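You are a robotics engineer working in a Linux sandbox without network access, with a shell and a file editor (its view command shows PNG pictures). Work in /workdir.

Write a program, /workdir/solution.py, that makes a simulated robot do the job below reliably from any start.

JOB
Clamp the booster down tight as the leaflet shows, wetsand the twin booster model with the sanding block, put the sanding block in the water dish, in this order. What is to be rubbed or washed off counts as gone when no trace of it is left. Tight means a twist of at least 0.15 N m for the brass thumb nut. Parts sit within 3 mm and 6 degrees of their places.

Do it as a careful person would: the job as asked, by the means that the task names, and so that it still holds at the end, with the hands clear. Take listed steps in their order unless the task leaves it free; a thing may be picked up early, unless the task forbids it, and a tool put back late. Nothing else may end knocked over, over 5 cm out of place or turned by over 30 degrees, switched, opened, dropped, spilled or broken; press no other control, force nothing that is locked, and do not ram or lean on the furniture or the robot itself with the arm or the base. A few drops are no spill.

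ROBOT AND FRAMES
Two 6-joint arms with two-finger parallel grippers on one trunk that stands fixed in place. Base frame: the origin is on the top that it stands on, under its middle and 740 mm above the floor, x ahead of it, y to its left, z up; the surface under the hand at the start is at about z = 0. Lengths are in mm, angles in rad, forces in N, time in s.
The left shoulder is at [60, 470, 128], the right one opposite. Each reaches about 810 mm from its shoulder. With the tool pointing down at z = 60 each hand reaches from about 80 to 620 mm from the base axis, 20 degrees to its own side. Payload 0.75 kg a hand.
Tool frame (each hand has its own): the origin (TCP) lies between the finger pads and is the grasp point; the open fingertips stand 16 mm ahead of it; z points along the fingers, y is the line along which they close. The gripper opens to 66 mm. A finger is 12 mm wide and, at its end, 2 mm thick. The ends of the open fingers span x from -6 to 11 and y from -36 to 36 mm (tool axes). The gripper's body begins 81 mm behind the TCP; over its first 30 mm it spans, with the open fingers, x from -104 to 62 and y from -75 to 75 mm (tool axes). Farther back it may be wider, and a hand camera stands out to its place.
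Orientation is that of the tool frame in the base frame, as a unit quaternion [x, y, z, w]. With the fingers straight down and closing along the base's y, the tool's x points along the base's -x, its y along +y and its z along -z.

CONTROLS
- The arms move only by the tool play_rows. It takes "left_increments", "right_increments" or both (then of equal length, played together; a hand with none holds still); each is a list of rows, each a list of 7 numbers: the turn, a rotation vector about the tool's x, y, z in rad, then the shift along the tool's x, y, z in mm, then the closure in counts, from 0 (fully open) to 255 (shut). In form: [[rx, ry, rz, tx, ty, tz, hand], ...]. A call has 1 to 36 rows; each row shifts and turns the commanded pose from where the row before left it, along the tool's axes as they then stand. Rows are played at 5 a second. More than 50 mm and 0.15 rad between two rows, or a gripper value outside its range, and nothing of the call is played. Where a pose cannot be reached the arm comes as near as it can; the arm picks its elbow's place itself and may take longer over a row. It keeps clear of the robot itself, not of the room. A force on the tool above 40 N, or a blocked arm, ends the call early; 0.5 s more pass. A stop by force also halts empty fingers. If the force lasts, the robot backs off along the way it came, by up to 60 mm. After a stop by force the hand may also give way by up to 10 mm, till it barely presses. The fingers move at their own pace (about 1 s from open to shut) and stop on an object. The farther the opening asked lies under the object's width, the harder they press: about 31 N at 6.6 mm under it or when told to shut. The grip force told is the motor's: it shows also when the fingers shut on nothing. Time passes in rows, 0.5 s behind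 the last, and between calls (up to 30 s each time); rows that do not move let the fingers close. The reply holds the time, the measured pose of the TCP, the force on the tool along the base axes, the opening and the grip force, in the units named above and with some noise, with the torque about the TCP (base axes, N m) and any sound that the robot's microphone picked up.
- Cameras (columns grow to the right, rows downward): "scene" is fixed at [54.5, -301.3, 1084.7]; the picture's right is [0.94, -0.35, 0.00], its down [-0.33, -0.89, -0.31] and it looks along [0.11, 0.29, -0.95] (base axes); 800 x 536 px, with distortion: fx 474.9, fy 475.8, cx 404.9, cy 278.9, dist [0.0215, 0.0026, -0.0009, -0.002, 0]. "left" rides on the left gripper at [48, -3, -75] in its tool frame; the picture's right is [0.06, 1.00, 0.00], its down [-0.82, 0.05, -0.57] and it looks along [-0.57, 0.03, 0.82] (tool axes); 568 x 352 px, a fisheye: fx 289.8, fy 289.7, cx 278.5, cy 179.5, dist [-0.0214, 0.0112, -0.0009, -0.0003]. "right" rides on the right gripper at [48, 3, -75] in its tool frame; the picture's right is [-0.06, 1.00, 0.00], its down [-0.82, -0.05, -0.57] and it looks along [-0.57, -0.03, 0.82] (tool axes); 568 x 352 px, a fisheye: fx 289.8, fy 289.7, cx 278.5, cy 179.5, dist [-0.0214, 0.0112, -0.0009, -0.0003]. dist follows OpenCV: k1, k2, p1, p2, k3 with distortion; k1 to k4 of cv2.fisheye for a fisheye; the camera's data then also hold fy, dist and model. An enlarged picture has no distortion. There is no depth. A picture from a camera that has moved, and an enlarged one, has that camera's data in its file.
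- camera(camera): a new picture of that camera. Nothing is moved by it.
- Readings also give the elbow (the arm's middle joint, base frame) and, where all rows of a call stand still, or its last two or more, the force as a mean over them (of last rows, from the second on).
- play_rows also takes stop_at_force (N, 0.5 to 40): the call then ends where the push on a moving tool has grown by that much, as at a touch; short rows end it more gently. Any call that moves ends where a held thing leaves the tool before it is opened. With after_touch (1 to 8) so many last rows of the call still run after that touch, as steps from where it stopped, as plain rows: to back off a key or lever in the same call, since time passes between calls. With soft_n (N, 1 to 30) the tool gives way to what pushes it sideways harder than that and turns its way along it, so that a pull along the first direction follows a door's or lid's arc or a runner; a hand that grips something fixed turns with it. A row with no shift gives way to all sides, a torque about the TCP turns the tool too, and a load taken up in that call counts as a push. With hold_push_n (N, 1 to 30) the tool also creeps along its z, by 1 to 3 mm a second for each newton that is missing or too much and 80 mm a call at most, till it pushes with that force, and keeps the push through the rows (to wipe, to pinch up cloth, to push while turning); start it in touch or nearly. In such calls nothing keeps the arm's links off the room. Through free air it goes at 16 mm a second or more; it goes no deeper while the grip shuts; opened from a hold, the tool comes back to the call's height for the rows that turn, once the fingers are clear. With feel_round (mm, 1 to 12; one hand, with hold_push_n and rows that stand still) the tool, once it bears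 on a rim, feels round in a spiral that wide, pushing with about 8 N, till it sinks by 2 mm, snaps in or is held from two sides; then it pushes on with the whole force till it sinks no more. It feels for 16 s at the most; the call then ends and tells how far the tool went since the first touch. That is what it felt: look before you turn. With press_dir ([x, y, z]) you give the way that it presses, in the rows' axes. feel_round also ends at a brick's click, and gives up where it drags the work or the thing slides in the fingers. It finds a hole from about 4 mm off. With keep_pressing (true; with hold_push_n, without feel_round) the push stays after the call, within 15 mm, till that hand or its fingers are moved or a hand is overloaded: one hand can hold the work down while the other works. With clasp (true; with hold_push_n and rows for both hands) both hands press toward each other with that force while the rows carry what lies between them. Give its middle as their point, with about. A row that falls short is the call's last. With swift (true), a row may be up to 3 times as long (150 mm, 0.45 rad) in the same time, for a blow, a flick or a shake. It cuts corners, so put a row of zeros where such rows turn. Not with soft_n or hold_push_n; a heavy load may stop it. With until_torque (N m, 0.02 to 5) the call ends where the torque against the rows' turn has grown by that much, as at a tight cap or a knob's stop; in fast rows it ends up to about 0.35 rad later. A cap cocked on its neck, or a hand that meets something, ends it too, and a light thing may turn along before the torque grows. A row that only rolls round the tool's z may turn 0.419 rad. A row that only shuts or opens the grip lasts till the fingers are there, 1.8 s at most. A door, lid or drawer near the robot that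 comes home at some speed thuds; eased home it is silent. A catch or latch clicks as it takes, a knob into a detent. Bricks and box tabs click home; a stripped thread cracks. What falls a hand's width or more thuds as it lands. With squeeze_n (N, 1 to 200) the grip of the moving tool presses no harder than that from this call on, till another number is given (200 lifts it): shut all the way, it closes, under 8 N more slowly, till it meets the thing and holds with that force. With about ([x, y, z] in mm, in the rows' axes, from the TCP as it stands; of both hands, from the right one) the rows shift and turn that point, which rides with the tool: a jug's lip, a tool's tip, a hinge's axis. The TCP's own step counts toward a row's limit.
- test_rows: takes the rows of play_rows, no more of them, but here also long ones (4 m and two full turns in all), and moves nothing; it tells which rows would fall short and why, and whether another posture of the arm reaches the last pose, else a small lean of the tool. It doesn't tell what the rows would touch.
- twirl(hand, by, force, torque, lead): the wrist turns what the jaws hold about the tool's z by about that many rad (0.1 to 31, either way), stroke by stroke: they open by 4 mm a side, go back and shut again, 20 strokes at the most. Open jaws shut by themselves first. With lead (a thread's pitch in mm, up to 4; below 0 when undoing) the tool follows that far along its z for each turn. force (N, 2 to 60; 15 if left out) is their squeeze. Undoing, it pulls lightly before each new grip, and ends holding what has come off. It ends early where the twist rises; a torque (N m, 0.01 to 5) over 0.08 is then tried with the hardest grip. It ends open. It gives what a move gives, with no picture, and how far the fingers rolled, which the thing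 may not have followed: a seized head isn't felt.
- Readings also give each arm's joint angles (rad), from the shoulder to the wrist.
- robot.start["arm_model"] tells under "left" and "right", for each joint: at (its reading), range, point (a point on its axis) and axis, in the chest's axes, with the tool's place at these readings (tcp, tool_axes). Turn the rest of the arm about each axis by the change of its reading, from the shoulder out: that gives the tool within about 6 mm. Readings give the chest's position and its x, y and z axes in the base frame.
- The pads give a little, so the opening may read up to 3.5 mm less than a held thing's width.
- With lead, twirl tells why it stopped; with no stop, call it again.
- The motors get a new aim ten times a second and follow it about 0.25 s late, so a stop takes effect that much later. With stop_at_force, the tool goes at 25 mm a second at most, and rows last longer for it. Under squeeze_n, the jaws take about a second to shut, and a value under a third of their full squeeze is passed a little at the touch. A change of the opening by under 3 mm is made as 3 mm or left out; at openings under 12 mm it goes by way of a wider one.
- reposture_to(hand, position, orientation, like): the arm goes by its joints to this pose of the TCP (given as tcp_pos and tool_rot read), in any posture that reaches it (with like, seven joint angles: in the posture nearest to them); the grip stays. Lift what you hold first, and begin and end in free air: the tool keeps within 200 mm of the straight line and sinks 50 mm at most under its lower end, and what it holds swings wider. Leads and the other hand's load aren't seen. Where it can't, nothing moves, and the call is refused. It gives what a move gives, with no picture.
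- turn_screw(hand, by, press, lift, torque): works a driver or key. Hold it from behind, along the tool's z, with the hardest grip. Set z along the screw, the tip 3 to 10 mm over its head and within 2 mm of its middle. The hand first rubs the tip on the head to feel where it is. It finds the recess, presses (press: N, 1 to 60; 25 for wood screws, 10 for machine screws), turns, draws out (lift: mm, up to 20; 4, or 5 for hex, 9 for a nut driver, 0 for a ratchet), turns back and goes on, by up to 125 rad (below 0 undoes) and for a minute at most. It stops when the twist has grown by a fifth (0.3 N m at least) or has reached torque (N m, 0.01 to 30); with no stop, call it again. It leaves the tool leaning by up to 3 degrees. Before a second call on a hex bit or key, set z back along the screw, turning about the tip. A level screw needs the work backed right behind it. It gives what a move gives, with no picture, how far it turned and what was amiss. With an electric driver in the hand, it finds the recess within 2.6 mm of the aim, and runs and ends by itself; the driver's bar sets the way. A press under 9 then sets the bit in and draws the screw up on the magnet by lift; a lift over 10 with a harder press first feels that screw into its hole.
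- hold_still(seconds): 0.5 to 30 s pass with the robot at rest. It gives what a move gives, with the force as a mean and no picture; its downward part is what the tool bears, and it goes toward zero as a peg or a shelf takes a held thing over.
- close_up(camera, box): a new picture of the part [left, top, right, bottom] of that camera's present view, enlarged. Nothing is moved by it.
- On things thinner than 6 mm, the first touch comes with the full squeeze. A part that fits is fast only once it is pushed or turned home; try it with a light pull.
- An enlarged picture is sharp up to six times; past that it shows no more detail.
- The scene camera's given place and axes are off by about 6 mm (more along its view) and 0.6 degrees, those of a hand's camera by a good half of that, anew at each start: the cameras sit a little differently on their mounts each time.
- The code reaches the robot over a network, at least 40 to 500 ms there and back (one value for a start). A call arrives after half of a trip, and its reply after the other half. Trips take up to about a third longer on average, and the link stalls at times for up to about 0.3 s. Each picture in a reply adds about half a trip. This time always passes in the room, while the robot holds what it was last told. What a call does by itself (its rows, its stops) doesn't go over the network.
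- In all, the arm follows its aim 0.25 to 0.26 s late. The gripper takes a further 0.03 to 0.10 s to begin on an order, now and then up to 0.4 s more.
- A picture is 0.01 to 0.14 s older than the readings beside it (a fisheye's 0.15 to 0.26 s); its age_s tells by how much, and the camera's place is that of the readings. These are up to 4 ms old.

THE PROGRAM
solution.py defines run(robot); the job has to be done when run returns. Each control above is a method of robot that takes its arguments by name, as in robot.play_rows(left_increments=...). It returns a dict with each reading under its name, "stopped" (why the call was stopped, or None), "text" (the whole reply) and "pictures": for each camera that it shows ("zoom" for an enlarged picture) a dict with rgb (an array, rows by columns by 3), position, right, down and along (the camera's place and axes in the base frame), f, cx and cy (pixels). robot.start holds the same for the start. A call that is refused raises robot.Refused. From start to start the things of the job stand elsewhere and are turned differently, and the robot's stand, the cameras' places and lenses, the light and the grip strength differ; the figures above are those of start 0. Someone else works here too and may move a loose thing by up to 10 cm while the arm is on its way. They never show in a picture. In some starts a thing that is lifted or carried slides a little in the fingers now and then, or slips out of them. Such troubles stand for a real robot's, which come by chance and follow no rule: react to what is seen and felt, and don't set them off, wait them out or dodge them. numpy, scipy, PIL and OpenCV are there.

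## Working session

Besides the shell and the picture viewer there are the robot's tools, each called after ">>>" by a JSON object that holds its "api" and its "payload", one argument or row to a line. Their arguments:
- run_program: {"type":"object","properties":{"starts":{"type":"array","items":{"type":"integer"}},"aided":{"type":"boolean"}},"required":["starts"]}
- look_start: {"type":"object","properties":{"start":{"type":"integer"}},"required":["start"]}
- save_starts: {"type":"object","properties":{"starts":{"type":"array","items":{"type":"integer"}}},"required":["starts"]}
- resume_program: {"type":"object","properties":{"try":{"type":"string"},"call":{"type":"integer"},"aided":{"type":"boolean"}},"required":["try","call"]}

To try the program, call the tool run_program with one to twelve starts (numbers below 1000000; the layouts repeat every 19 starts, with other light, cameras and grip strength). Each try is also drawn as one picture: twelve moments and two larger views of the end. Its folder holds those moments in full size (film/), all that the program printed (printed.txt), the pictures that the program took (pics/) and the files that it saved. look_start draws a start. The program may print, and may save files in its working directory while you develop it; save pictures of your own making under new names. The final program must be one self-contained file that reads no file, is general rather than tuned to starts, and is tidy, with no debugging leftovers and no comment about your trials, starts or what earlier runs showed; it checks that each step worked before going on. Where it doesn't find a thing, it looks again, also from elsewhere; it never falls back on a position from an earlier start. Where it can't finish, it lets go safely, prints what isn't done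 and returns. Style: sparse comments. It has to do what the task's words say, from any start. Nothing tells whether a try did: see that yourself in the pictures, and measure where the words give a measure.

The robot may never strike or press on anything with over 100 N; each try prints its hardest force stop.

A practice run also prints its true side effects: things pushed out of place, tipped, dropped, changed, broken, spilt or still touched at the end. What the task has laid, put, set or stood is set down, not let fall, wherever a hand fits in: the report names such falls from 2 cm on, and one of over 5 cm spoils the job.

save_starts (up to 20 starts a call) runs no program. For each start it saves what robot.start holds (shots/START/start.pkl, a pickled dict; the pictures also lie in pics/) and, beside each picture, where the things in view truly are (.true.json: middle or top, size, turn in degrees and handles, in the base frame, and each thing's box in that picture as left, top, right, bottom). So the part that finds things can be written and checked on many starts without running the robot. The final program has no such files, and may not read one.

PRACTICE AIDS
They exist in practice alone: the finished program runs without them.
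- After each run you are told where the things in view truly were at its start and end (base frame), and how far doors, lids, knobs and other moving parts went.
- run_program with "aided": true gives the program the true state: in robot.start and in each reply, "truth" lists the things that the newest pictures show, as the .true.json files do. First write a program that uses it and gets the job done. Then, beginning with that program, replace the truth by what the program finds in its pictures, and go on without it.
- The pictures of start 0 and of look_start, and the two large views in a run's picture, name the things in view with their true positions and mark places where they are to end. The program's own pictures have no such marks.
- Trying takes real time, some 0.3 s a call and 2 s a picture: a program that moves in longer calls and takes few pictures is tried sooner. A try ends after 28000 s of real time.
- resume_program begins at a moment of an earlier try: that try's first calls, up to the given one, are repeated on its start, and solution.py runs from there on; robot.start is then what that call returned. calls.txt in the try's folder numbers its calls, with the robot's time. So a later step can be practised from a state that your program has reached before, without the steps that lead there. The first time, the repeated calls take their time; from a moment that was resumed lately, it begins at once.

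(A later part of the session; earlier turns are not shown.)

```bash
cd /workdir && cat src/f_hand.py src/g_world.py
```

```text
# ---------------------------------------------------------------- one arm with its gripper and camera

MOUNTS = {"left": pose((48, -2.93, -74.7), rot(np.array([-28.07, -26.4, 83.62]) * DEG)),
          "right": pose((48, 2.93, -74.7), rot(np.array([-26.84, -28.52, 90.24]) * DEG))}
FINGERS = shift(3.2)
FULL_OPENING = 66.0
FRICTION = np.array([3, 11, 7, 2.5, 4, 4]) * 1e-3
RUN_UP = np.array([14, 22, 16, -16, -20, 16]) * 1e-3
BODY = Shape().box(-104, 62, -75, 75, -190, -81).box(28, 78, -25, 25, -100, -58).done()


class Mishap(Exception):
    """A step did not go as planned."""


@functools.lru_cache
def hand_points(gap):
    """Points on the fingers and the body, in the tool frame."""
    depth = np.array([0, 4, 9, 15, 22, 30, 42, 56, 75, 97])[:, None, None] / 97
    fingers = [c[:4] + (c[4:] - c[:4]) * depth for c in finger_shape(gap).corners]
    underside = np.stack(np.meshgrid(np.linspace(-104, 62, 7), np.linspace(-75, 75, 7), -81.0), -1)
    return np.vstack([apply(FINGERS, np.reshape(fingers, (-1, 3))), underside.reshape(-1, 3), BODY.points])


def hands_apart(A, gap_a, B, gap_b):
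    """The least distance between two hands at the poses A and B."""
    distances = []
    for T, own, other in ((inv(A) @ B, gap_a, gap_b), (inv(B) @ A, gap_b, gap_a)):
        points = apply(T, hand_points(round(other)))
        distances += [BODY.distance(points).min(), finger_shape(round(own)).distance(apply(inv(FINGERS), points)).min()]
    return min(distances)


class Hand:
    """Poses are true ones: the joints' zero errors and the camera's mount are corrected here."""

    def __init__(self, robot, side):
        self.robot, self.side = robot, side
        self.sign = 1 if side == "left" else -1
        self.chain = Chain(robot.start["arm_model"][side], shift(z=robot.start["chest position"][2]))
        self.lens = View(robot.start["pictures"][side])
        self.mount, self.error = MOUNTS[side], np.zeros(6)
        self.sag, self.way = np.array([0, 4, 0, 0, 2, 0]) * 1e-3, np.zeros(6)
        self.closure = 0
        self.load, self.hold = None, None
        self.note(robot.start)
        self.aim, self.aim_known = self.read, False

    def note(self, reply):
        position, quaternion, angles, self.gap, self.force = (
            reply[f"{self.side}_{key}"] for key in ("tcp_pos", "tool_rot", "joint angles", "finger_gap", "force"))
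        self.read = pose(position, Rotation.from_quat(quaternion).as_matrix())
        self.q = self.chain.refine(np.array(angles)[JOINTS], self.read)
        self.reply = reply

    @property
    def T(self):
        return self.chain.forward(self.q + self.error)

    def joints(self, T, slack=3.0, margin=0.02):
        """The joint readings that put the tool at T, or None."""
        if self.chain.slack(T) < slack:
            return None
        q = self.chain.inverse(T) - self.error
        low, high = self.chain.range.T
        return q if (q > low + margin).all() and (q < high - margin).all() and q[4] > 0.1 + margin else None

    def lifted(self, T, height):
        """T raised, and drawn in toward the shoulder as far as the reach asks for."""
        T = moved(T, height * EZ)
        arm = apply(T, self.chain.wrist) - self.chain.shoulder
        most = np.sqrt(max((self.chain.span - 6) ** 2 - arm[2] ** 2, 0))
        return moved(T, -unit(arm * [1, 1, 0]) * max(norm(arm[:2]) - most, 0))

    def rows_to(self, T):
        """Rows are rounded as the robot rounds them, so that the commanded pose stays known."""
        step = offset(T, self.aim)
        rows = []
        for point in between(self.aim, T, int(max(norm(step[:3]) / 48, norm(step[3:]) / 0.145)) + 1):
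            change = inv(self.aim) @ point
            spin, way = rotvec(change).round(3), change[:3, 3].round(1)
            self.aim = self.aim @ pose(way, rot(spin))
            rows.append([*spin.tolist(), *way.tolist(), self.closure])
        return rows

    def command(self, q):
        return self.chain.forward(q - self.sag + FRICTION * self.way)

    def assume_rest(self):
        """After the robot has changed the commanded pose by itself."""
        self.aim, self.aim_known = self.command(self.q), False

    def send(self, rows, **options):
        """Plays the rows. False where they ended early."""
        for i in range(0, len(rows), 36):
            self.note(self.robot.play_rows(**{f"{self.side}_increments": rows[i:i + 36]}, **options))
            dbg_call(self, options)  #dbg
            early = bool(self.reply["stopped"]) or "short" in self.reply["text"]
            if early or "hold_push_n" in options:
                self.assume_rest()
            if early:
                return False
        return True

    def follow(self, path, free=True, **options):
        """Goes through the joint readings in path, leading each joint by its friction."""
        rows, anchor = [], self.q - 0.003 * self.way
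        for q in path:
            anchor = np.clip(anchor, q - 0.003, q + 0.003)
            self.way = (q - anchor) / 0.003
            rows += self.rows_to(self.command(q))
        sliding = ((path[-1] - np.array([self.q] + path)) * self.way).max(0) > 0.012
        done = self.send(rows + self.rows_to(self.aim), **options)
        if done and free:
            self.sag = np.clip(self.sag + 0.7 * (self.q - path[-1]) * sliding, -0.05, 0.05)
        return done

    def path_to(self, goal, step):
        way = offset(goal, self.T)
        count = int(max(norm(way[:3]) / step, norm(way[3:]) / 0.08)) + 1
        path = [self.joints(T, 1, 0) for T in between(self.T, goal, count)]
        if any(q is None for q in path) or np.abs(np.diff([self.q] + path, axis=0)).max() > 0.6:
            raise Mishap(f"the {self.side} arm cannot go straight there")
        return path

    def go_on(self, goal, step, **options):
        """Goes on in the same direction as before, so with the same lag. False where it was stopped."""
        lag = self.chain.refine(self.q, self.aim) - self.q
        rows = [row for q in self.path_to(goal, step) for row in self.rows_to(self.chain.forward(q + lag))]
        return self.send(rows + self.rows_to(self.aim), **options)

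    def stroke(self, strokes):
        """Plays short straight strokes, each given by its poses and a lead. Gives the mean force at their end."""
        rows = []
        for poses, lead in strokes:
            path = [self.joints(T, 1, 0) for T in poses]
            if any(q is None for q in path):
                raise Mishap(f"the {self.side} arm does not reach there")
            self.way = np.clip(self.way + (path[-1] - path[0]) / 0.003, -1, 1)
            aims = [moved(self.command(q), lead) for q in path]
            rows += [row for T in between(self.aim, aims[0], 2) + aims[1:] for row in self.rows_to(T)]
        if not self.send(rows + self.rows_to(self.aim) * 3):
            raise Mishap(f"the {self.side} arm was stopped on its way")
        return np.array(self.reply.get(f"{self.side}_mean force", self.force))

    def pressing(self, force, way):
        """The options of a call that pushes along the way with that force."""
        ahead = self.chain.forward(self.path_to(moved(self.T, 20 * way), 20)[-1])
        way = self.aim[:3, :3].T @ unit(ahead[:3, 3] - self.chain.forward(self.q)[:3, 3])
        return dict(hold_push_n=force, press_dir=way.tolist())

    def press(self, force, depth, way=-EZ, **options):
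        """Creeps along the way, by about that depth, till the tool pushes with that force."""
        return self.send(self.rows_to(self.aim) * min(int(6 + depth / 2.5), 36), **self.pressing(force, way), **options)

    def move(self, goal, step=15.0, free=True, **options):
        if not self.follow(self.path_to(goal, step), free, **options):
            raise Mishap(f"the {self.side} arm was stopped on its way")

    def settle(self, goal, mm=0.6, tries=5):
        """Comes down to the goal from the same side till it is hit: friction spoils small corrections."""
        end = self.joints(goal)
        if end is None:
            raise Mishap(f"the {self.side} arm does not reach there")
        for _ in range(tries):
            if not self.follow([end - RUN_UP * share for share in (1, 1, 0.6, 0.3, 0.1, 0)]):
                raise Mishap(f"the {self.side} arm was stopped on its way")
            if norm(offset(self.T, goal)[:3] * [1, 1, 0.5]) < mm:
                break
        dbg('settle', _, offset(self.T, goal) * [1, 1, 1, 57, 57, 57])  #dbg

    def resync(self):
        """Makes the commanded pose known again after the robot has changed it by itself."""
        if not self.aim_known:
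            self.note(self.robot.reposture_to(
                hand=self.side, position=self.aim[:3, 3].tolist(), like=list(self.reply[f"{self.side}_joint angles"]),
                orientation=Rotation.from_matrix(self.aim[:3, :3]).as_quat().tolist()))
            self.aim_known = True

    def open(self, width):
        self.closure = int(np.clip(255 * (1 - width / FULL_OPENING), 0, 255))
        self.send(self.rows_to(self.aim))

    def shut(self):
        self.closure = 255
        self.send(self.rows_to(self.aim) * 3)

    def roll(self, angle, step=0.41, **options):
        """Turns the last joint alone, clockwise as seen from behind the tool. False where it was stopped."""
        count = int(abs(angle) / step) + 1
        step = round(float(angle) / count, 3)
        self.aim = self.aim @ turn(EZ, count * step)
        return self.send([[0, 0, step, 0, 0, 0, self.closure]] * count + self.rows_to(self.aim), **options)

    @property
    def rolled(self):
        return -self.sign * self.q[5]

    def twist(self, count=1):
        """The torque against a clockwise roll, as a mean of so many readings."""
        readings = []
        for number in range(count):
            if number:
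                self.send(self.rows_to(self.aim))
            readings.append(-self.read[:3, 2] @ self.reply[f"{self.side}_wrist_torque"])
        return np.mean(readings)

    def look(self, points):
        """An enlarged picture of the part of the camera's view that holds the points."""
        self.lens.T = self.T @ self.mount
        uv = np.clip(self.lens.pixels(points), (50, 0), self.lens.size - (50, 0))
        middle, half = (uv.min(0) + uv.max(0)) / 2, np.maximum(np.ptp(uv, axis=0) / 2 + 6, 120)
        box = np.clip([middle - half, middle + half], 0, self.lens.size).ravel()
        view = View(self.robot.close_up(camera=self.side, box=[int(v) for v in box])["pictures"]["zoom"])
        view.q = self.chain.refine(self.q, view.T @ inv(MOUNTS[self.side]))
        view.tool = self.chain.forward(view.q + self.error)
        view.T = view.tool @ self.mount
        view.blockers = [(finger_shape(round(self.gap)), view.tool @ FINGERS, 1.0)]
        dbg_view(view, self.gap)  #dbg
        return view


# ---------------------------------------------------------------- what stands where

COUNTS = {"plate": 1, "booster": 1, "dish": 1, "saddle": 3, "block": 1, "nut": 2, "bar": 2}


class Thing:
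    """doubt: how far off its place may be, in mm. seat: its pose on the plate. rest: a measured pose. turned: of a nut."""

    def __init__(self, kind, T, doubt=12.0):
        self.kind, self.shape, self.T, self.doubt = kind, SHAPES[kind], T, doubt
        self.seat, self.rest, self.turned = None, None, 0.0

    @property
    def centre(self):
        return apply(self.T, self.shape.centre)

    @property
    def across(self):
        """Which of its axes lie about level."""
        return np.arange(3) != np.abs(self.T[2, :3]).argmax()

    def outline(self, grow=0.0):
        return apply(self.T, list(itertools.product(*zip(self.shape.lo - grow * self.across, self.shape.hi + grow * self.across))))

    def beside(self, P):
        """How far the points lie outside its footprint, negative inside."""
        out = (np.abs(apply(inv(self.T), P) - self.shape.centre) - self.shape.hi + self.shape.centre)[..., self.across]
        return norm(np.maximum(out, 0)) + np.minimum(out.max(-1), 0)


ROBOT = Shape().lathe([(55, 0, 0), (55, 30, 0)]).lathe([(28, 0, 0), (28, 900, 0)])
for side in (-1, 1):
    ROBOT.lathe([(105, 0, 0), (105, 14, 0)], shift(60, side * 470)).lathe([(65, 0, 0), (65, 150, 0)], shift(60, side * 470))
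ROBOT.done()


class World:
    def __init__(self):
        self.things, self.board = [], None

    def all(self, kind):
        return [thing for thing in self.things if thing.kind == kind]

    @property
    def plate(self):
        return self.all("plate")[0]

    @property
    def complete(self):
        return len(self.things) == sum(COUNTS.values())

    def put(self, thing, T, doubt):
        thing.T, thing.doubt = T, doubt
        for other in self.things:
            if thing.kind == "plate" and other.seat is not None:
                other.T, other.doubt = T @ other.seat, doubt

    def ground(self, P):
        height = np.where(self.board.beside(P) < 0, BOARD_TOP, 0.0)
        for plate in self.all("plate"):
            height = np.where(plate.beside(P) < 0, BOARD_TOP + PLATE_TOP, height)
        for dish in self.all("dish"):
            height = np.where(norm((P - dish.centre)[..., :2]) < 45, dish.T[2, 3] + DISH_FLOOR, height)
        return height

    def before_leaflet(self, P):
        """Distance from the leaflet, which leans away behind the board."""
        return (self.board.outline()[:, 0].max() + 8 + 0.7 * P[:, 2] - P[:, 0]) * 0.82

    def clearance(self, T, gap, skip=()):
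        """The least distance between a hand at T and everything else, up to 20 mm."""
        points, fingers = apply(T, hand_points(round(gap))), finger_shape(round(gap))
        least = min(20.0, ROBOT.distance(points).min(), self.before_leaflet(points).min(), 630 - np.abs(points[:, 1]).max())
        for thing in self.things:
            near = points[thing.beside(points) < 20]
            if len(near) and thing not in skip:
                corners = apply(inv(T) @ thing.T, thing.shape.points)
                least = min(least, thing.shape.distance(apply(inv(thing.T), near)).min(), BODY.distance(corners).min(),
                            fingers.distance(apply(inv(FINGERS), corners)).min())
        return least

    def ceiling(self, P):
        """The height from which points may travel freely."""
        if not self.complete:
            return np.full(len(P), 125.0)
        over_plate = np.clip(150 - 0.7 * self.plate.beside(P), 68, 120)
        return np.maximum(over_plate, P[:, 2] + (15 - self.before_leaflet(P)) / 0.57)

    def room_for(self, thing, T):
        """Whether the thing would stand level and free at T."""
        sides = (np.linspace(a, b, int((b - a) / 14) + 2) for a, b in zip(thing.shape.lo, thing.shape.hi))
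        P = apply(T, np.stack(np.meshgrid(*sides), -1).reshape(-1, 3))
        edge = self.board.beside(P)
        if edge.max() > -8 and edge.min() < 12 or min(ROBOT.distance(P).min(), self.before_leaflet(P).min()) < 15:
            return False
        return all(other.beside(P).min() > 12 + other.doubt for other in self.things if other is not thing)


# ---------------------------------------------------------------- grasps

class Grasp:
    """A tool pose in a thing's frame, with the fingertips at `tips`, leaning by pitch between the pads."""

    def __init__(self, tips, across, width, pitch=0.0, cost=0.0, down=-EZ, play=8.0, aside=0.0):
        self.width, self.opening, self.pitch = width, width + 2 * play, pitch
        self.cost, self.upright = cost + abs(pitch) / 12, down[2] < 0
        level = pose(tips, np.column_stack([np.cross(across, down), across, down]))
        self.T = level @ shift(aside, 0, -5) @ turn(EY, pitch * DEG) @ shift(z=-11) @ inv(FINGERS)


def grasps_for(kind):
    """Grasps from above for each way in which the thing can lie."""
    signs, holds = (1, -1), []

    def add(tips, across, width, **options):
        holds.extend(Grasp(tips, s * across, width, pitch, **options) for s in signs for pitch in (0, 10, -10, 20, -20, 32, -32))

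    if kind in ("saddle", "bar"):
        tips, middle, height = (5.0, 10.5, 21) if kind == "saddle" else (14.5, 17, 10)
        for y, z, cost in [(0, tips, 0), (14, min(tips, 9), 3), (-14, min(tips, 9), 3), (28, 5, 5), (-28, 5, 5)]:
            add((0, y, z), EX, 14, cost=cost)
        add((0, 0, 17), EX, 14, down=EZ)
        for s in signs:
            add((3 * s, 0, middle), EZ, height, down=s * EX)
    elif kind == "nut":
        for way in (rot(EZ * a * DEG) @ EY for a in range(0, 180, 30)):
            add((0, 0, 5), way, 26, aside=3.2)
            add((0, 0, 13), way, 26, down=EZ)
        for s in signs:
            add((7 * s, 0, 8), EZ, 16, down=s * EX)
    elif kind == "booster":
        for x, y in itertools.product((-19, 19, -35, 35), (-TUBE_Y, TUBE_Y)):
            add((x, y, 6), EY, 30, cost=abs(x) / 15, play=4.5)
    else:
        add((0, 0, 9), EY, 28)
        add((0, 0, 17), EX, 44, down=EZ)
        for s in signs:
            add((0, 6 * s, 12), EX, 44, down=s * EY)
            add((-8 * s, 0, 12), EZ, 24, down=s * EX)
    return holds


GRASPS = {kind: grasps_for(kind) for kind in ("saddle", "bar", "nut", "booster", "block")}



# ---------------------------------------------------------------- finding things

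TINTS = {"saddle": ((-0.5, -0.5), 0.3), "bar": ((0.35, 0.33), 0.33), "nut": ((0.37, 0.82), 0.25), "block": ((0.28, 0.7), 0.25)}


def rests_of(kind):
    """The ways in which a thing can lie, upright first, with its middle above the origin."""
    shape = SHAPES[kind]
    rolls = [(EY, 0), (EY, 90), (EY, -90), (EY, 180), (EX, 90), (EX, -90)][:6 if kind == "block" else 4 if kind in TINTS else 1]
    poses = [turn(axis, roll * DEG) @ pose(-shape.centre) for axis, roll in rolls]
    return [moved(T, -apply(T, shape.points)[:, 2].min() * EZ) for T in poses]


RESTS = {kind: rests_of(kind) for kind in SHAPES}
BLOCK_SKIN = np.array([p for p in itertools.product((-22, -18, -9, 0, 9, 18, 22), (-13.6, -10, -3, 3, 10, 13.6), (0, 2, 9, 15, 21, 23.9))
                       if (abs(p[0]) > 20) + (abs(p[1]) > 12) + (abs(p[2] - 12) > 11) == 1])


def level(thing):
    """The level frame under a thing, from which RESTS give its poses."""
    axis = thing.T[:3, 1] if abs(thing.T[2, 1]) < 0.7 else np.cross(EZ, thing.T[:3, 0])
    lowest = apply(thing.T, thing.shape.points)[:, 2].min()
    return pose((*thing.centre[:2], lowest), rot(EZ * np.arctan2(-axis[0], axis[1])))


def lying(thing):
    """The level pose that is most like the thing's own."""
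    return min((level(thing) @ rest for rest in RESTS[thing.kind]), key=lambda T: norm(T[2, :3] - thing.T[2, :3]))


def leanings(thing, board):
    """Poses of a thing that lies across the board's edge."""
    edge = board.beside(thing.outline())
    if edge.min() > 8 or edge.max() < -8 or thing.kind == "plate":
        return []
    out = unit(np.array([board.beside(thing.centre + e) - board.beside(thing.centre - e) for e in np.eye(3)]))
    most = min(np.arctan(2 * BOARD_TOP / np.ptp(thing.outline() @ out)), 22 * DEG)
    return [pose(thing.centre, rot(np.cross(EZ, out) * most * k) @ lying(thing)[:3, :3]) @ pose(-thing.shape.centre) for k in (0.55, 1)]


def paper_miss(view, T):
    """How badly the block's yellow body and black paper match the picture at T."""
    P = BLOCK_SKIN[~SHAPES["block"].hides(BLOCK_SKIN, apply(inv(T), view.T[:3, 3]))]
    yellow, paper = tones(sample(view.smooth, view.pixels(apply(T, P))[None]))[0, :, 2] > 0.42, P[:, 2] < 4
    return (~yellow & ~paper).sum() / ((~paper).sum() + 30) + (yellow & paper).sum() / (paper.sum() + 6)


def locate(view, thing, board=None):
    """The best fit of the thing near where it is thought to be. Given the board, also in other ways of lying."""
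    doubt = thing.doubt + 2
    prior = belief((10, 10, min(doubt, 6)), (5, 5, 6)) if thing.rest is None else belief((10, 10, 1.5), (0.25, 0.25, 6))

    def match(T):
        round_about = thing.kind in ("nut", "dish") and abs(T[2, 2]) > 0.7
        degrees = 0 if round_about else 90 if thing.kind in ("nut", "block") and T is not thing.T else min(doubt / 2, 9)
        starts = sweep(view, thing.shape, turned(T, degrees, 4 if thing.kind in TINTS else 2), doubt)
        return best_fit(view, thing.shape, starts, prior, thing.rest) if starts else Fit(T)

    def merit(fit):
        return fit.score - (0.6 * paper_miss(view, fit.T) if thing.kind == "block" else 0)

    best = match(thing.T)
    if board and merit(best) < 0.78:
        others = [level(thing) @ rest for rest in RESTS[thing.kind]]
        fits = [match(T) for T in others if T[2, :3] @ thing.T[2, :3] < 0.7] + [match(T) for T in leanings(thing, board)]
        best = max([best] + fits, key=lambda fit: merit(fit) + 0.08 * (fit.T[2, 2] > 0.7) + 0.04 * (fit is best))
    return best


def grounded(view, thing, T, height):
    """T slid along the line of sight till the thing's lowest point is at that height."""
    ray = T[:3, 3] - view.T[:3, 3]
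    return moved(T, ray * (height - apply(T, thing.shape.points)[:, 2].min()) / ray[2])


def laid_flat(view, thing, height):
    return grounded(view, thing, pose(thing.centre, lying(thing)[:3, :3]) @ pose(-thing.shape.centre), height)


def tint_map(view, kind, grey):
    if kind not in TINTS:
        return np.zeros(view.rgb.shape[:2], np.float32)
    tint, spread = TINTS[kind]
    like = np.exp(-0.5 * (norm(tones(view.smooth)[..., 1:] - grey - tint) / spread) ** 2)
    return cv2.GaussianBlur(like.astype(np.float32), (0, 0), 6 * view.f[0] / view.T[2, 3])


def find_board(view):
    starts = turned(turn(EZ, np.pi / 2), 10, 1)
    board = Thing("board", scan(view, SHAPES["board"], starts, 6.0, tint_map(view, "board", 0), 1)[0], 8.0)
    fit = best_fit(view, board.shape, [board.T], belief(10, (0.5, 0.5, 3)))
    board.T = pose(grounded(view, board, pose(fit.T[:3, 3]), 0)[:3, 3], rot(EZ * heading(fit.T)))
    return board if fit.score > 0.35 else None


def find_all(view, world, kind, count, least=0.5):
    """Up to so many things of the kind that the world does not hold yet, the clearest first."""
    grid = np.stack(np.meshgrid(np.linspace(-380, 380, 40), np.linspace(-140, 140, 15), BOARD_TOP), -1).reshape(1, -1, 3)
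    uv = view.pixels(apply(world.board.T, grid))
    grey = np.median(np.vstack([tones(sample(view.smooth, uv))[view.inside(uv)], np.zeros(3)]), axis=0)[1:]
    tint = tint_map(view, kind, grey)
    degrees, step = {"plate": (2, 4.0), "booster": (2.5, 4.0), "nut": (360, 2.0), "dish": (360, 3.0)}.get(kind, (4, 1.7))
    starts = [shift(z=6) @ turn(EZ, a * DEG) for a in np.arange(0, 360 if kind == "booster" else 180, degrees)]
    others = [other for other in world.things if not (other.kind in ("plate", "dish") and kind in TINTS)]

    def free(P):
        return np.min([world.before_leaflet(P), ROBOT.distance(P)] + [other.beside(P) for other in others], axis=0) > 2

    pixels = np.stack(np.mgrid[:tint.shape[0]:6, :tint.shape[1]:6][::-1], -1)
    bonus = (0.1 if kind == "bar" else 0.4) * tint[::6, ::6] + free(view.under(pixels.reshape(-1, 2), 15.0)).reshape(pixels.shape[:2])
    found = []
    for T in scan(view, SHAPES[kind], starts, step, bonus, count + (4 if kind in TINTS else 2)):
        thing = Thing(kind, T, 6.0)
        thing.T[2, 3] = world.ground(thing.outline()).mean()
        fit = locate(view, thing, world.board)
        thing.T, thing.doubt = grounded(view, thing, fit.T, max(world.ground(thing.outline(-3)).mean() - 1, 0)), 12.0
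        colour = sample(tint, view.pixels(np.vstack([thing.centre, thing.outline(-4)]))[None]).mean() if kind in TINTS else 0.5
        dbg('  candidate', kind, fmt(fit.T), round(fit.score, 2), round(fit.worst, 2), round(fit.sight, 2), round(float(colour), 2))  #dbg
        if fit.score > least and fit.worst > 0.6 * least and fit.sight > 0.3 and colour > 0.15 and free(thing.centre[None]):
            found.append((fit.score + fit.worst + 0.3 * colour, thing))
    things = []
    for _, thing in sorted(found, key=lambda item: -item[0]):
        if all(other.beside(thing.centre) > 3 for other in things):
            things.append(thing)
    return things[:count]
```

```bash
cd /workdir && cat src/h_cell.py src/i_handling.py
```

```text
# ---------------------------------------------------------------- moving about and looking

class Cell:
    """Both hands in the world that they know."""

    def __init__(self, robot):
        self.robot, self.world = robot, World()
        self.hands = [Hand(robot, "left"), Hand(robot, "right")]
        self.scene_shift = np.zeros(3)

    def raised(self, hand, q):
        """The joint readings next to q that keep the hand and its load over all things and off the camera pole."""
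        T = hand.chain.forward(q + hand.error)
        points = hand_points(round(hand.gap))
        if hand.load:
            points = np.vstack([points, apply(hand.hold, hand.load.shape.points)])
        points = apply(T, points)
        lift = max((self.world.ceiling(points) - points[:, 2]).max(), 0)
        pushes = np.arange(0, 150, 5)[:, None] * unit(T[:3, 3] * [1, 1, 0])
        push = next((push for push in pushes if norm((points + push)[:, :2]).min() > 45), pushes[-1])
        if not lift and not push.any():
            return q
        higher = hand.joints(hand.lifted(moved(T, push), lift), 1, 0)
        if higher is None or np.abs(higher - q).max() > 1.0:
            return q + np.array([0, -1, 0, 0, 0, 0]) * lift / norm(T[:2, 3] - hand.chain.shoulder[:2])
        return higher

    def travel(self, hand, goal):
        """Up, across and down to the goal."""
        end = hand.joints(goal)
        if end is None:
            raise Mishap(f"the {hand.side} arm does not reach there")
        way = offset(goal, hand.T)
        if norm(way[:3]) < 30 and np.abs(end - hand.q).max() < 0.4:
            return hand.move(goal)
        hand.move(hand.chain.forward(self.raised(hand, hand.q) + hand.error), 25)
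        hand.resync()
        if max(abs(hand.q[0]), abs(end[0])) > 110 * DEG:
            self.swing(hand, hand.joints(self.folded(hand, 65)))
        self.swing(hand, self.raised(hand, end))
        hand.move(goal, 20)

    def swing(self, hand, top):
        for count in range(1, 120):
            ends = [hand.chain.forward(q) for q in np.linspace(hand.q, top, count + 1)[[0, 1, -2, -1]]]
            steps = np.array([offset(*ends[:2]), offset(*ends[2:])])
            if norm(steps[:, :3]).max() < 28 and norm(steps[:, 3:]).max() < 0.12:
                break
        if not hand.follow([self.raised(hand, q) for q in np.linspace(hand.q, top, count + 1)[1:]]):
            raise Mishap(f"the {hand.side} arm was stopped on its way")

    def folded(self, hand, degrees):
        """The arm folded in, and swung inward by so many degrees."""
        R = rot(-hand.sign * degrees * DEG * EZ)
        return pose(hand.chain.shoulder + R @ (220, 0, 70), R @ DOWN)

    def park(self, hand, degrees):
        if norm(offset(self.folded(hand, degrees), hand.T)[:3]) > 30:
            self.travel(hand, self.folded(hand, degrees))

    def other(self, hand):
        return self.hands[hand is self.hands[0]]

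    def use(self, hand):
        """Gets the other hand out of this one's way."""
        if self.other(hand).T[0, 3] > -50:
            self.park(self.other(hand), 0)
        return hand

    def scene(self):
        """The whole top from above, joined from enlarged parts of the scene camera's view."""
        whole = View(self.robot.start["pictures"]["scene"])
        grid = np.stack(np.meshgrid(np.arange(20, 561, 20), np.arange(-540, 461, 20), 10.0), -1).reshape(-1, 3)
        uv = whole.pixels(grid)
        uv, tile = uv[whole.inside(uv)], whole.size * whole.scale(grid.mean(0)) / 1.7
        corner = (uv.min(0) + uv.max(0) - np.ceil(np.ptp(uv, axis=0) / tile) * tile) / 2
        views = []
        for cell in np.unique((uv - corner) // tile, axis=0):
            box = np.clip([corner + cell * tile - 4, corner + (cell + 1) * tile + 4], 0, whole.size)
            views.append(View(self.robot.close_up(camera="scene", box=box.astype(int).ravel().tolist())["pictures"]["zoom"]))
            views[-1].T = moved(views[-1].T, self.scene_shift)
        return overhead(views, (0, -590), (600, 510))

    def overviews(self):
        """The scene camera's view, then the hands' views of one patch after another."""
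        for degrees in (135, 0):
            for hand in self.hands:
                self.park(hand, degrees)
            yield self.scene()
        if self.world.board:
            for y, x in itertools.product((350, 120, -120, -380), (150, 380)):
                hand, point = self.use(self.hands[y < 0]), np.array([x, y, 0.0])
                self.travel(hand, self.viewpoints(hand, point, 1)[0])
                view = hand.look(point + list(itertools.product((-190, 190), (-190, 190), (0,))))
                yield overhead([view], point - 200, point + 200)

    def survey(self):
        """Finds all loose things anew."""
        world = self.world
        known = world.all("plate")
        for number, view in enumerate(self.overviews()):
            if number == 0:
                world.things = [thing for thing in world.things if thing.seat is not None]
                if known:
                    self.find_plate_again(view, known[0])
            world.board = world.board or find_board(view)
            for kind, count in COUNTS.items():
                if world.board and len(world.all(kind)) < count:
                    world.things += find_all(view, world, kind, count - len(world.all(kind)))
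            dbg('survey', number, [(t.kind, t.centre.round().tolist(), round(float(t.T[2, 2]), 2)) for t in world.things])  #dbg
            if world.complete:
                return
        raise Mishap("not all things are found")

    def find_plate_again(self, view, plate):
        """Keeps the plate's exact pose unless it has been moved."""
        seated, self.world.things = self.world.things, []
        view.blockers = [(thing.shape, thing.T, 1.0) for thing in seated]
        fit, view.blockers = locate(view, plate), []
        if fit.score < 0.5:
            fit = next((Fit(thing.T) for thing in find_all(view, self.world, "plate", 1, 0.3)), Fit(plate.T))
        self.world.things = [plate] + seated
        T = grounded(view, plate, fit.T, BOARD_TOP)
        change = wrap(heading(T) - heading(plate.T), np.pi)
        if norm((T - plate.T)[:2, 3]) > 5 or abs(change) > 2 * DEG:
            plate.rest = pose((*T[:2, 3], BOARD_TOP), rot(EZ * (heading(plate.T) + change)))
            self.world.put(plate, plate.rest, 9.0)

    def blockers(self, view, thing):
        near = [other for other in self.world.things if other is not thing and other.kind != "plate"
                and other.doubt < 6 and norm(other.centre - thing.centre) < 200]
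        fingers = [(finger_shape(round(hand.gap)), thing.T @ inv(hand.hold) @ FINGERS, 1.5) for hand in self.hands if hand.load is thing]
        return view.blockers[:1] + fingers + [(other.shape, other.T, 1.0) for other in near]

    def find(self, view, thing):
        view.blockers = self.blockers(view, thing)
        loose = thing.seat is None and thing.kind != "plate" and all(hand.load is not thing for hand in self.hands)
        fit = locate(view, thing, self.world.board if loose else None)
        dbg_fit(view, thing, fit)  #dbg
        return fit

    def observe(self, hand, thing, view=None):
        """Finds the thing with the hand's camera, and tells how far it is from where it was thought to be."""
        view = view or hand.look(thing.outline(thing.doubt))
        fit, before = self.find(view, thing), thing.T
        if fit.score < 0.42 or fit.sight < 0.04:
            raise Mishap(f"the {thing.kind} is not where it was seen")
        self.world.put(thing, fit.T, 3.0)
        ground = self.world.ground(thing.outline(3))
        if thing.kind in GRASPS and np.ptp(ground) == 0 and level(thing)[2, 3] < ground[0] + 8:
            if slope(lying(thing)[:3, :3] @ thing.T[2, :3]) > 5 * DEG:
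                flat = laid_flat(view, thing, ground[0])
                again = best_fit(view, thing.shape, [flat], belief((10, 10, 1.5), (0.5, 0.5, 6)), flat)
                thing.T = again.T if again.score > fit.score - 0.15 else fit.T
            if slope(lying(thing)[:3, :3] @ thing.T[2, :3]) < 5 * DEG:
                thing.T = laid_flat(view, thing, np.clip(level(thing)[2, 3], ground[0], ground[0] + 1.5))
        return offset(thing.T, before)

    def check_hold(self, hand, view=None):
        """Finds how the load sits between the fingers."""
        thing = hand.load
        thing.T = hand.T @ hand.hold
        if abs(hand.gap - hand.grasp.width) > 4.5:
            raise Mishap(f"the {thing.kind} is not in the fingers")
        view = view or hand.look(thing.outline(4))
        view.blockers = view.blockers[:1]
        axes, guess = view.tool[:3, :3], view.tool @ hand.hold
        prior = belief((4, 0.6, 4), (4 if thing.kind == "booster" else 0.7, 6, 0.7), axes)
        starts = [nudged(guess, np.r_[axes @ (x, 0, z), 0, 0, 0]) for x, z in ((0, 0), (3, 0), (-3, 0), (0, 3), (0, -3))]
        fit = best_fit(view, thing.shape, starts, prior, view.tool @ inv(hand.grasp.T))
        dbg_fit(view, thing, fit, 'hold', offset(inv(view.tool) @ fit.T, inv(hand.grasp.T)) * [1, 1, 1, 57, 57, 57])  #dbg
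        if fit.score < 0.4:
            raise Mishap(f"the {thing.kind} sits askew in the fingers")
        hand.hold, thing.T = inv(view.tool) @ fit.T, fit.T

    def viewpoints(self, hand, point, count):
        """Poses from which the hand's camera sees the point, as unlike each other as can be."""
        found = []
        for bearing, back, height, aside in itertools.product(range(0, 360, 30), range(30, 400, 70), (145, 210), (-20, 20)):
            R = rot(EZ * bearing * DEG)
            T = pose(point * [1, 1, 0] + R @ (-back, 0, height), R @ rot(EZ * aside * DEG) @ DOWN)
            q = hand.joints(T, 20, 0.2)
            if q is not None and self.world.clearance(T, FULL_OPENING) >= 20:
                found.append((back + height, np.r_[T[:3, 3], 70 * q[5]], T))
        nearest = min(item[0] for item in found)
        found = sorted((item for item in found if item[0] <= nearest + 150), key=lambda item: item[0])
        chosen = found[:1]
        while len(chosen) < count:
            chosen.append(max(found, key=lambda item: min(norm(item[1] - other[1]) for other in chosen)))
        return [item[2] for item in chosen[:1] + sorted(chosen[1:], key=lambda item: item[1][3])]

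    def calibrate(self, hand, sightings):
        """Looks at the plate and the fingertips from several sides, and finds the arm's and the camera's errors."""
        plate, tips = self.world.plate, []
        for goal in self.viewpoints(hand, plate.centre, 5):
            self.travel(hand, goal)
            plate.doubt = 14.0 if tips else 34.0
            ends = apply(hand.T @ FINGERS, [(-8, -42, 20), (12, 42, -5)])
            view = hand.look(np.vstack([plate.outline(plate.doubt / 2), ends]))
            fit = self.find(view, plate)
            if fit.score < 0.5 or fit.sight < 0.3:
                continue
            sightings.append((hand, view.q, inv(view.T) @ fit.T, fit.info))
            view.T, view.blockers = MOUNTS[hand.side], []
            starts = [shift(x, 0, z) for x in (-1, 3, 7) for z in (-3, 0, 3)]
            tips.append(best_fit(view, finger_shape(round(hand.gap), 30), starts, belief(4, 0.05)).T[:3, 3])
            hand.tips = np.median(tips, axis=0)
            self.adjust(sightings)
        dbg('tips', np.array(tips).round(1).tolist())  #dbg
        if len(tips) < 3:
            raise Mishap(f"the {hand.side} camera does not find the plate")

    def get_bearings(self):
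        """Calibrates both arms on the plate, and by that the scene camera."""
        world, sightings = self.world, []
        seen, world.plate.rest = world.plate.centre, None
        for hand in self.hands[::-1]:
            self.calibrate(self.use(hand), sightings)
        world.plate.rest, change = world.plate.T, (world.plate.centre - seen) * [1, 1, 0]
        self.scene_shift = self.scene_shift + change
        for thing in world.things + [world.board]:
            if thing is not world.plate:
                thing.T = moved(thing.T, change)

    def adjust(self, sightings):
        """The joint errors, camera turns and plate pose that agree best with all sightings."""
        hands = [hand for hand in self.hands if any(hand is item[0] for item in sightings)]
        plate = self.world.plate
        level = pose((*plate.T[:2, 3], BOARD_TOP), rot(EZ * heading(plate.T)))
        spread = np.r_[15, 15, 1, np.array([0.5, 0.5, 3] + [0.7, 0.5, 0.5, 2, 2, 4, 0.4, 0.4, 0.4] * len(hands)) * DEG]
        noise = np.linalg.inv(belief(0.5, 0.2))
        weights = [np.linalg.cholesky(np.linalg.inv(np.linalg.inv(item[3]) + noise)).T for item in sightings]

        def misses(x):
            for hand, own in zip(hands, (x * spread)[6:].reshape(-1, 9)):
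                hand.error = own[:6]
                hand.mount = FINGERS @ pose(R=rot(own[6:])) @ pose(-hand.tips) @ MOUNTS[hand.side]
            plate.T = nudged(level, (x * spread)[:6])
            return np.concatenate([x] + [W @ offset(hand.chain.forward(q + hand.error) @ hand.mount @ seen, plate.T)
                                         for (hand, q, seen, _), W in zip(sightings, weights)])

        left = misses(least_squares(misses, np.zeros(len(spread)), loss="soft_l1", f_scale=2, max_nfev=15).x)
        plate.doubt = 3.0
        dbg('adjust', hands[-1].error / DEG, 'plate', fmt(plate.T), 'rms', left[len(spread):].std().round(2))  #dbg


# ---------------------------------------------------------------- taking, carrying and setting down

HALF_TURN = turn(EZ, np.pi)


class Handler(Cell):
    def reach_cost(self, hand, T, grasp, above):
        """What speaks against holding a thing at T and coming from so high above; inf if it cannot be done."""
        tool = T @ grasp.T
        slack = hand.chain.slack(moved(tool, above * EZ))
        return grasp.cost + max(30 - slack, 0) / 8 if slack > 7 and slope(-tool[:3, 2]) < 37 * DEG else np.inf

    def pose_cost(self, hand, thing, T, grasp, above, opening):
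        tool, cost = T @ grasp.T, self.reach_cost(hand, T, grasp, above)
        joints = [hand.joints(moved(tool, h * EZ), 7, 0.1) for h in (0, above)] if cost < np.inf else [None]
        if any(q is None for q in joints) or np.abs(joints[0] - joints[1]).max() > 1.0:
            return np.inf
        if norm(np.linspace(hand.chain.shoulder, apply(tool, hand.chain.wrist), 30)[:, :2]).min() < 75:
            return np.inf
        room = min(self.world.clearance(moved(tool, h * EZ), opening, [thing]) for h in (0, 12))
        return cost + max(9 - room, 0) / 2 + max(abs(joints[0][5]) - 2.4, 0) if room > 2 else np.inf

    def holds(self, thing, poses, above, straight=False):
        """All ways to hold the thing at each of the poses, as {(hand, grasp): cost}."""
        costs = {(hand, grasp): max(self.pose_cost(hand, thing, T, grasp, above, grasp.opening) for T in poses)
                 for hand in self.hands for grasp in GRASPS[thing.kind] if not (straight and grasp.pitch)}
        return {way: cost for way, cost in costs.items() if cost < np.inf}

    def spot_between(self, thing, givers, takers):
        """A free level place where one of the givers can set the thing down and one of the takers can take it."""
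        turns = [0] if thing.kind == "nut" else range(0, 360, 15)
        spots = []
        for x, y, angle in itertools.product(range(100, 480, 20), range(-300, 301, 20), turns):
            T = pose((x, y, 0), rot(EZ * angle * DEG))
            T[2, 3] = self.world.ground(T[:3, 3])
            cost = sum(min(base + self.reach_cost(hand, T, grasp, 25) for (hand, grasp), base in ways[:12])
                       for ways in (givers, takers))
            if cost < np.inf:
                spots.append((cost + norm(T[:3, 3] - thing.T[:3, 3]) / 400, T))
        for _, T in sorted(spots, key=lambda item: item[0]):
            if self.world.room_for(thing, T):
                best = [next((way for way, _ in ways[:12] if self.pose_cost(way[0], thing, T, way[1], 25, way[1].opening + 6) < np.inf), None)
                        for ways in (givers, takers)]
                if all(best):
                    return (*best[0], T)
        raise Mishap(f"there is no place to hand the {thing.kind} over")

    def grip(self, hand, thing, grasp):
        """Shuts the fingers on the thing. False where it turns out to lie so that the grasp cannot be had."""
        self.use(hand).open(grasp.opening)
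        for _ in range(3):
            self.travel(hand, hand.lifted(thing.T @ grasp.T, 55))
            change = self.observe(hand, thing)
            if self.pose_cost(hand, thing, thing.T, grasp, 20, grasp.opening) == np.inf:
                return False
            if norm(change[:3]) < 12:
                break
        hand.move(moved(thing.T @ grasp.T, 30 * EZ))
        self.observe(hand, thing)
        if self.reach_cost(hand, thing.T, grasp, 0) == np.inf:
            return False
        goal = thing.T @ grasp.T
        hand.move(moved(goal, 20 * EZ), 5)
        hand.settle(moved(goal, 20 * EZ), 1.0)
        if not hand.go_on(moved(goal, 2 * EZ), 4, stop_at_force=12):
            raise Mishap(f"the fingers met something beside the {thing.kind}")
        for _ in range(2):
            if hand.T[2, 3] > goal[2, 3] + 1.5:
                hand.go_on(moved(hand.T, (goal[2, 3] + 0.8 - hand.T[2, 3]) * EZ), 2)
        hand.shut()
        dbg('shut', hand.gap, hand.reply[hand.side + '_grip_force'], offset(hand.T, goal)[:3])  #dbg
        hand.grasp, hand.hold = grasp, inv(grasp.T)
        return True

    def pick(self, hand, thing, grasp):
        if not self.grip(hand, thing, grasp):
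            return False
        hand.load = thing
        hand.move(moved(hand.T, 20 * EZ), 7)
        hand.move(hand.lifted(hand.T, 30))
        self.check_hold(hand)
        return True

    def height_over(self, hand, T):
        return (inv(T) @ hand.T @ hand.hold)[2, 3]

    def release(self, hand, rise):
        here = hand.T
        if hand.load:
            hand.load.T, hand.load.doubt = here @ hand.hold, 4.0
        hand.open(hand.grasp.opening)
        hand.load = None
        dbg('opened', offset(hand.T, here)[:3])  #dbg
        hand.resync()
        dbg('resynced', offset(hand.T, here)[:3])  #dbg
        for height in (8, rise):
            hand.move(moved(here, height * EZ), 2 + height / 6)
            dbg('rose', offset(hand.T, moved(here, height * EZ))[:3])  #dbg

    def set_down(self, hand, T):
        hand.load.seat = None
        self.travel(hand, moved(T @ inv(hand.hold), 22 * EZ))
        with contextlib.suppress(Mishap):
            self.check_hold(hand)
        hand.move(moved(T @ inv(hand.hold), 6 * EZ), 5)
        hand.press(3, 10)
        dbg('set down, above by', self.height_over(hand, T))  #dbg
        self.release(hand, 22)

    def meeting(self, thing, givers):
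        """One of the givers, the other hand's upright grasp, and a pose in mid-air where both can hold the thing."""
        pairs = []
        for ((giver, first), cost), second in itertools.product(givers, (g for g in GRASPS[thing.kind] if g.upright)):
            room = hands_apart(first.T, first.opening, second.T, second.opening)
            if room > 3 and -0.75 < first.T[:3, 2] @ second.T[:3, 2]:
                pairs.append((cost + second.cost + max(14 - room, 0), giver, first, second))
        spots = np.array(list(itertools.product((220, 270, 320), range(-160, 161, 80), (185,))))
        spots = spots[np.argsort(-self.world.plate.beside(spots))]
        for _, giver, first, second in sorted(pairs, key=lambda item: item[0]):
            up, out = unit(-first.T[:3, 2] - second.T[:3, 2]), giver.sign * unit(second.T[:3, 2] - first.T[:3, 2])
            for spot, angle in itertools.product(spots, (0, 20, -20)):
                T = pose(spot, rot(EZ * angle * DEG) @ [np.cross(out, up), out, up]) @ pose(-thing.shape.centre)
                ways = [(hand, T @ grasp.T @ shift(z=-back)) for back in (0, 100)
                        for hand, grasp in ((giver, first), (self.other(giver), second))]
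                joints = [hand.joints(tool, 30, 0.3) for hand, tool in ways]
                if all(q is not None and abs(q[3]) < 1.0 for q in joints) and all(
                        self.world.clearance(tool, FULL_OPENING, [thing]) > 15 for _, tool in ways):
                    dbg('meeting', thing.kind, giver.side, first.pitch, second.pitch, second.T[:3, 3], round(_, 1), spot, angle, np.array(joints).round(1).tolist())  #dbg
                    return giver, first, second, T
        raise Mishap(f"the hands cannot turn the {thing.kind} upright")

    def turn_upright(self, thing, givers):
        """One hand holds the thing up, the other takes it by its top and sets it down."""
        giver, first, second, T = self.meeting(thing, givers)
        if not self.pick(giver, thing, first):
            return
        taker = self.other(giver)
        taker.open(second.opening)
        self.travel(giver, T @ first.T)
        self.check_hold(giver)
        thing.doubt = 10.0
        self.travel(taker, thing.T @ second.T @ shift(z=-100))
        try:
            for back in (55, 32):
                taker.move(thing.T @ second.T @ shift(z=-back), 10)
                self.observe(taker, thing)
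            for back in (16, 0):
                taker.move(thing.T @ second.T @ shift(z=-back), 3, stop_at_force=15)
                dbg('taker', offset(taker.T, thing.T @ second.T @ shift(z=-back)) * [1, 1, 1, 57, 57, 57])  #dbg
            taker.shut()
            dbg('taken', taker.gap, taker.force, giver.gap, giver.force)  #dbg
            if abs(taker.gap - second.width) > 4.5:
                raise Mishap(f"the {thing.kind} was not handed over")
            giver.load, taker.load, taker.grasp, taker.hold = None, thing, second, inv(second.T)
        finally:
            hand, grasp = (taker, second) if giver.load else (giver, first)
            hand.open(grasp.opening)
            hand.move(hand.T @ shift(z=-100), 8)
            self.park(hand, 0)
        self.check_hold(taker)
        self.put_aside(taker)

    def fetch(self, thing, targets, above):
        """Takes the thing so that it can go to all poses of one of the targets, handing it over if need be."""
        ends = [self.holds(thing, poses, above, thing.kind == "nut") for poses in targets]
        for _ in range(6):
            starts = self.holds(thing, [thing.T], 20)
            direct = [(starts[way] + cost, way, i) for i, end in enumerate(ends) for way, cost in end.items() if way in starts]
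            takers = sorted((item for end in ends for item in end.items()), key=lambda item: item[1])
            givers = sorted(starts.items(), key=lambda item: item[1])
            if not takers or not givers:
                break
            if direct:
                _, (hand, grasp), i = min(direct, key=lambda item: item[0])
                dbg('direct', thing.kind, hand.side, grasp.pitch, _)  #dbg
                if self.pick(hand, thing, grasp):
                    return hand, i
            elif thing.T[2, 2] < 0.7:
                self.turn_upright(thing, givers)
            else:
                hand, grasp, T = self.spot_between(thing, givers, takers)
                dbg('via', thing.kind, hand.side, grasp.pitch, fmt(T))  #dbg
                if self.pick(hand, thing, grasp):
                    self.set_down(hand, T)
        raise Mishap(f"no hand can bring the {thing.kind} to its place")

    def put_aside(self, hand):
        """Sets the load down at the nearest free place."""
        thing, grasp = hand.load, hand.grasp
        rest = min(RESTS[thing.kind], key=lambda T: (T @ grasp.T)[2, 2])
        spots = [pose((x, y, 0), rot(EZ * a * DEG)) @ rest
                 for x, y, a in itertools.product(range(110, 480, 25), range(-400, 401, 25), range(0, 360, 45))]
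        here = hand.T @ hand.hold
        for T in sorted(spots, key=lambda T: norm(offset(T, here) * [1, 1, 0, 40, 40, 40])):
            T = moved(T, self.world.ground(T[:3, 3]) * EZ)
            if self.world.room_for(thing, T) and self.pose_cost(hand, thing, T, grasp, 25, grasp.opening + 6) < grasp.cost + 2:
                return self.set_down(hand, T)
        raise Mishap(f"there is no place to put the {thing.kind} down")

    def free_hands(self):
        """Gets both hands empty and up into free air."""
        for hand in self.hands:
            hand.send(hand.rows_to(hand.aim))
            if hand.load and hand.gap < hand.grasp.width - 9:
                hand.load = None
            if not hand.load and hand.closure == 255:
                hand.open(hand.gap + 12)
            hand.move(hand.chain.forward(self.raised(hand, hand.q) + hand.error), 8, free=False)
        for hand in self.hands:
            if hand.load:
                self.put_aside(hand)
```

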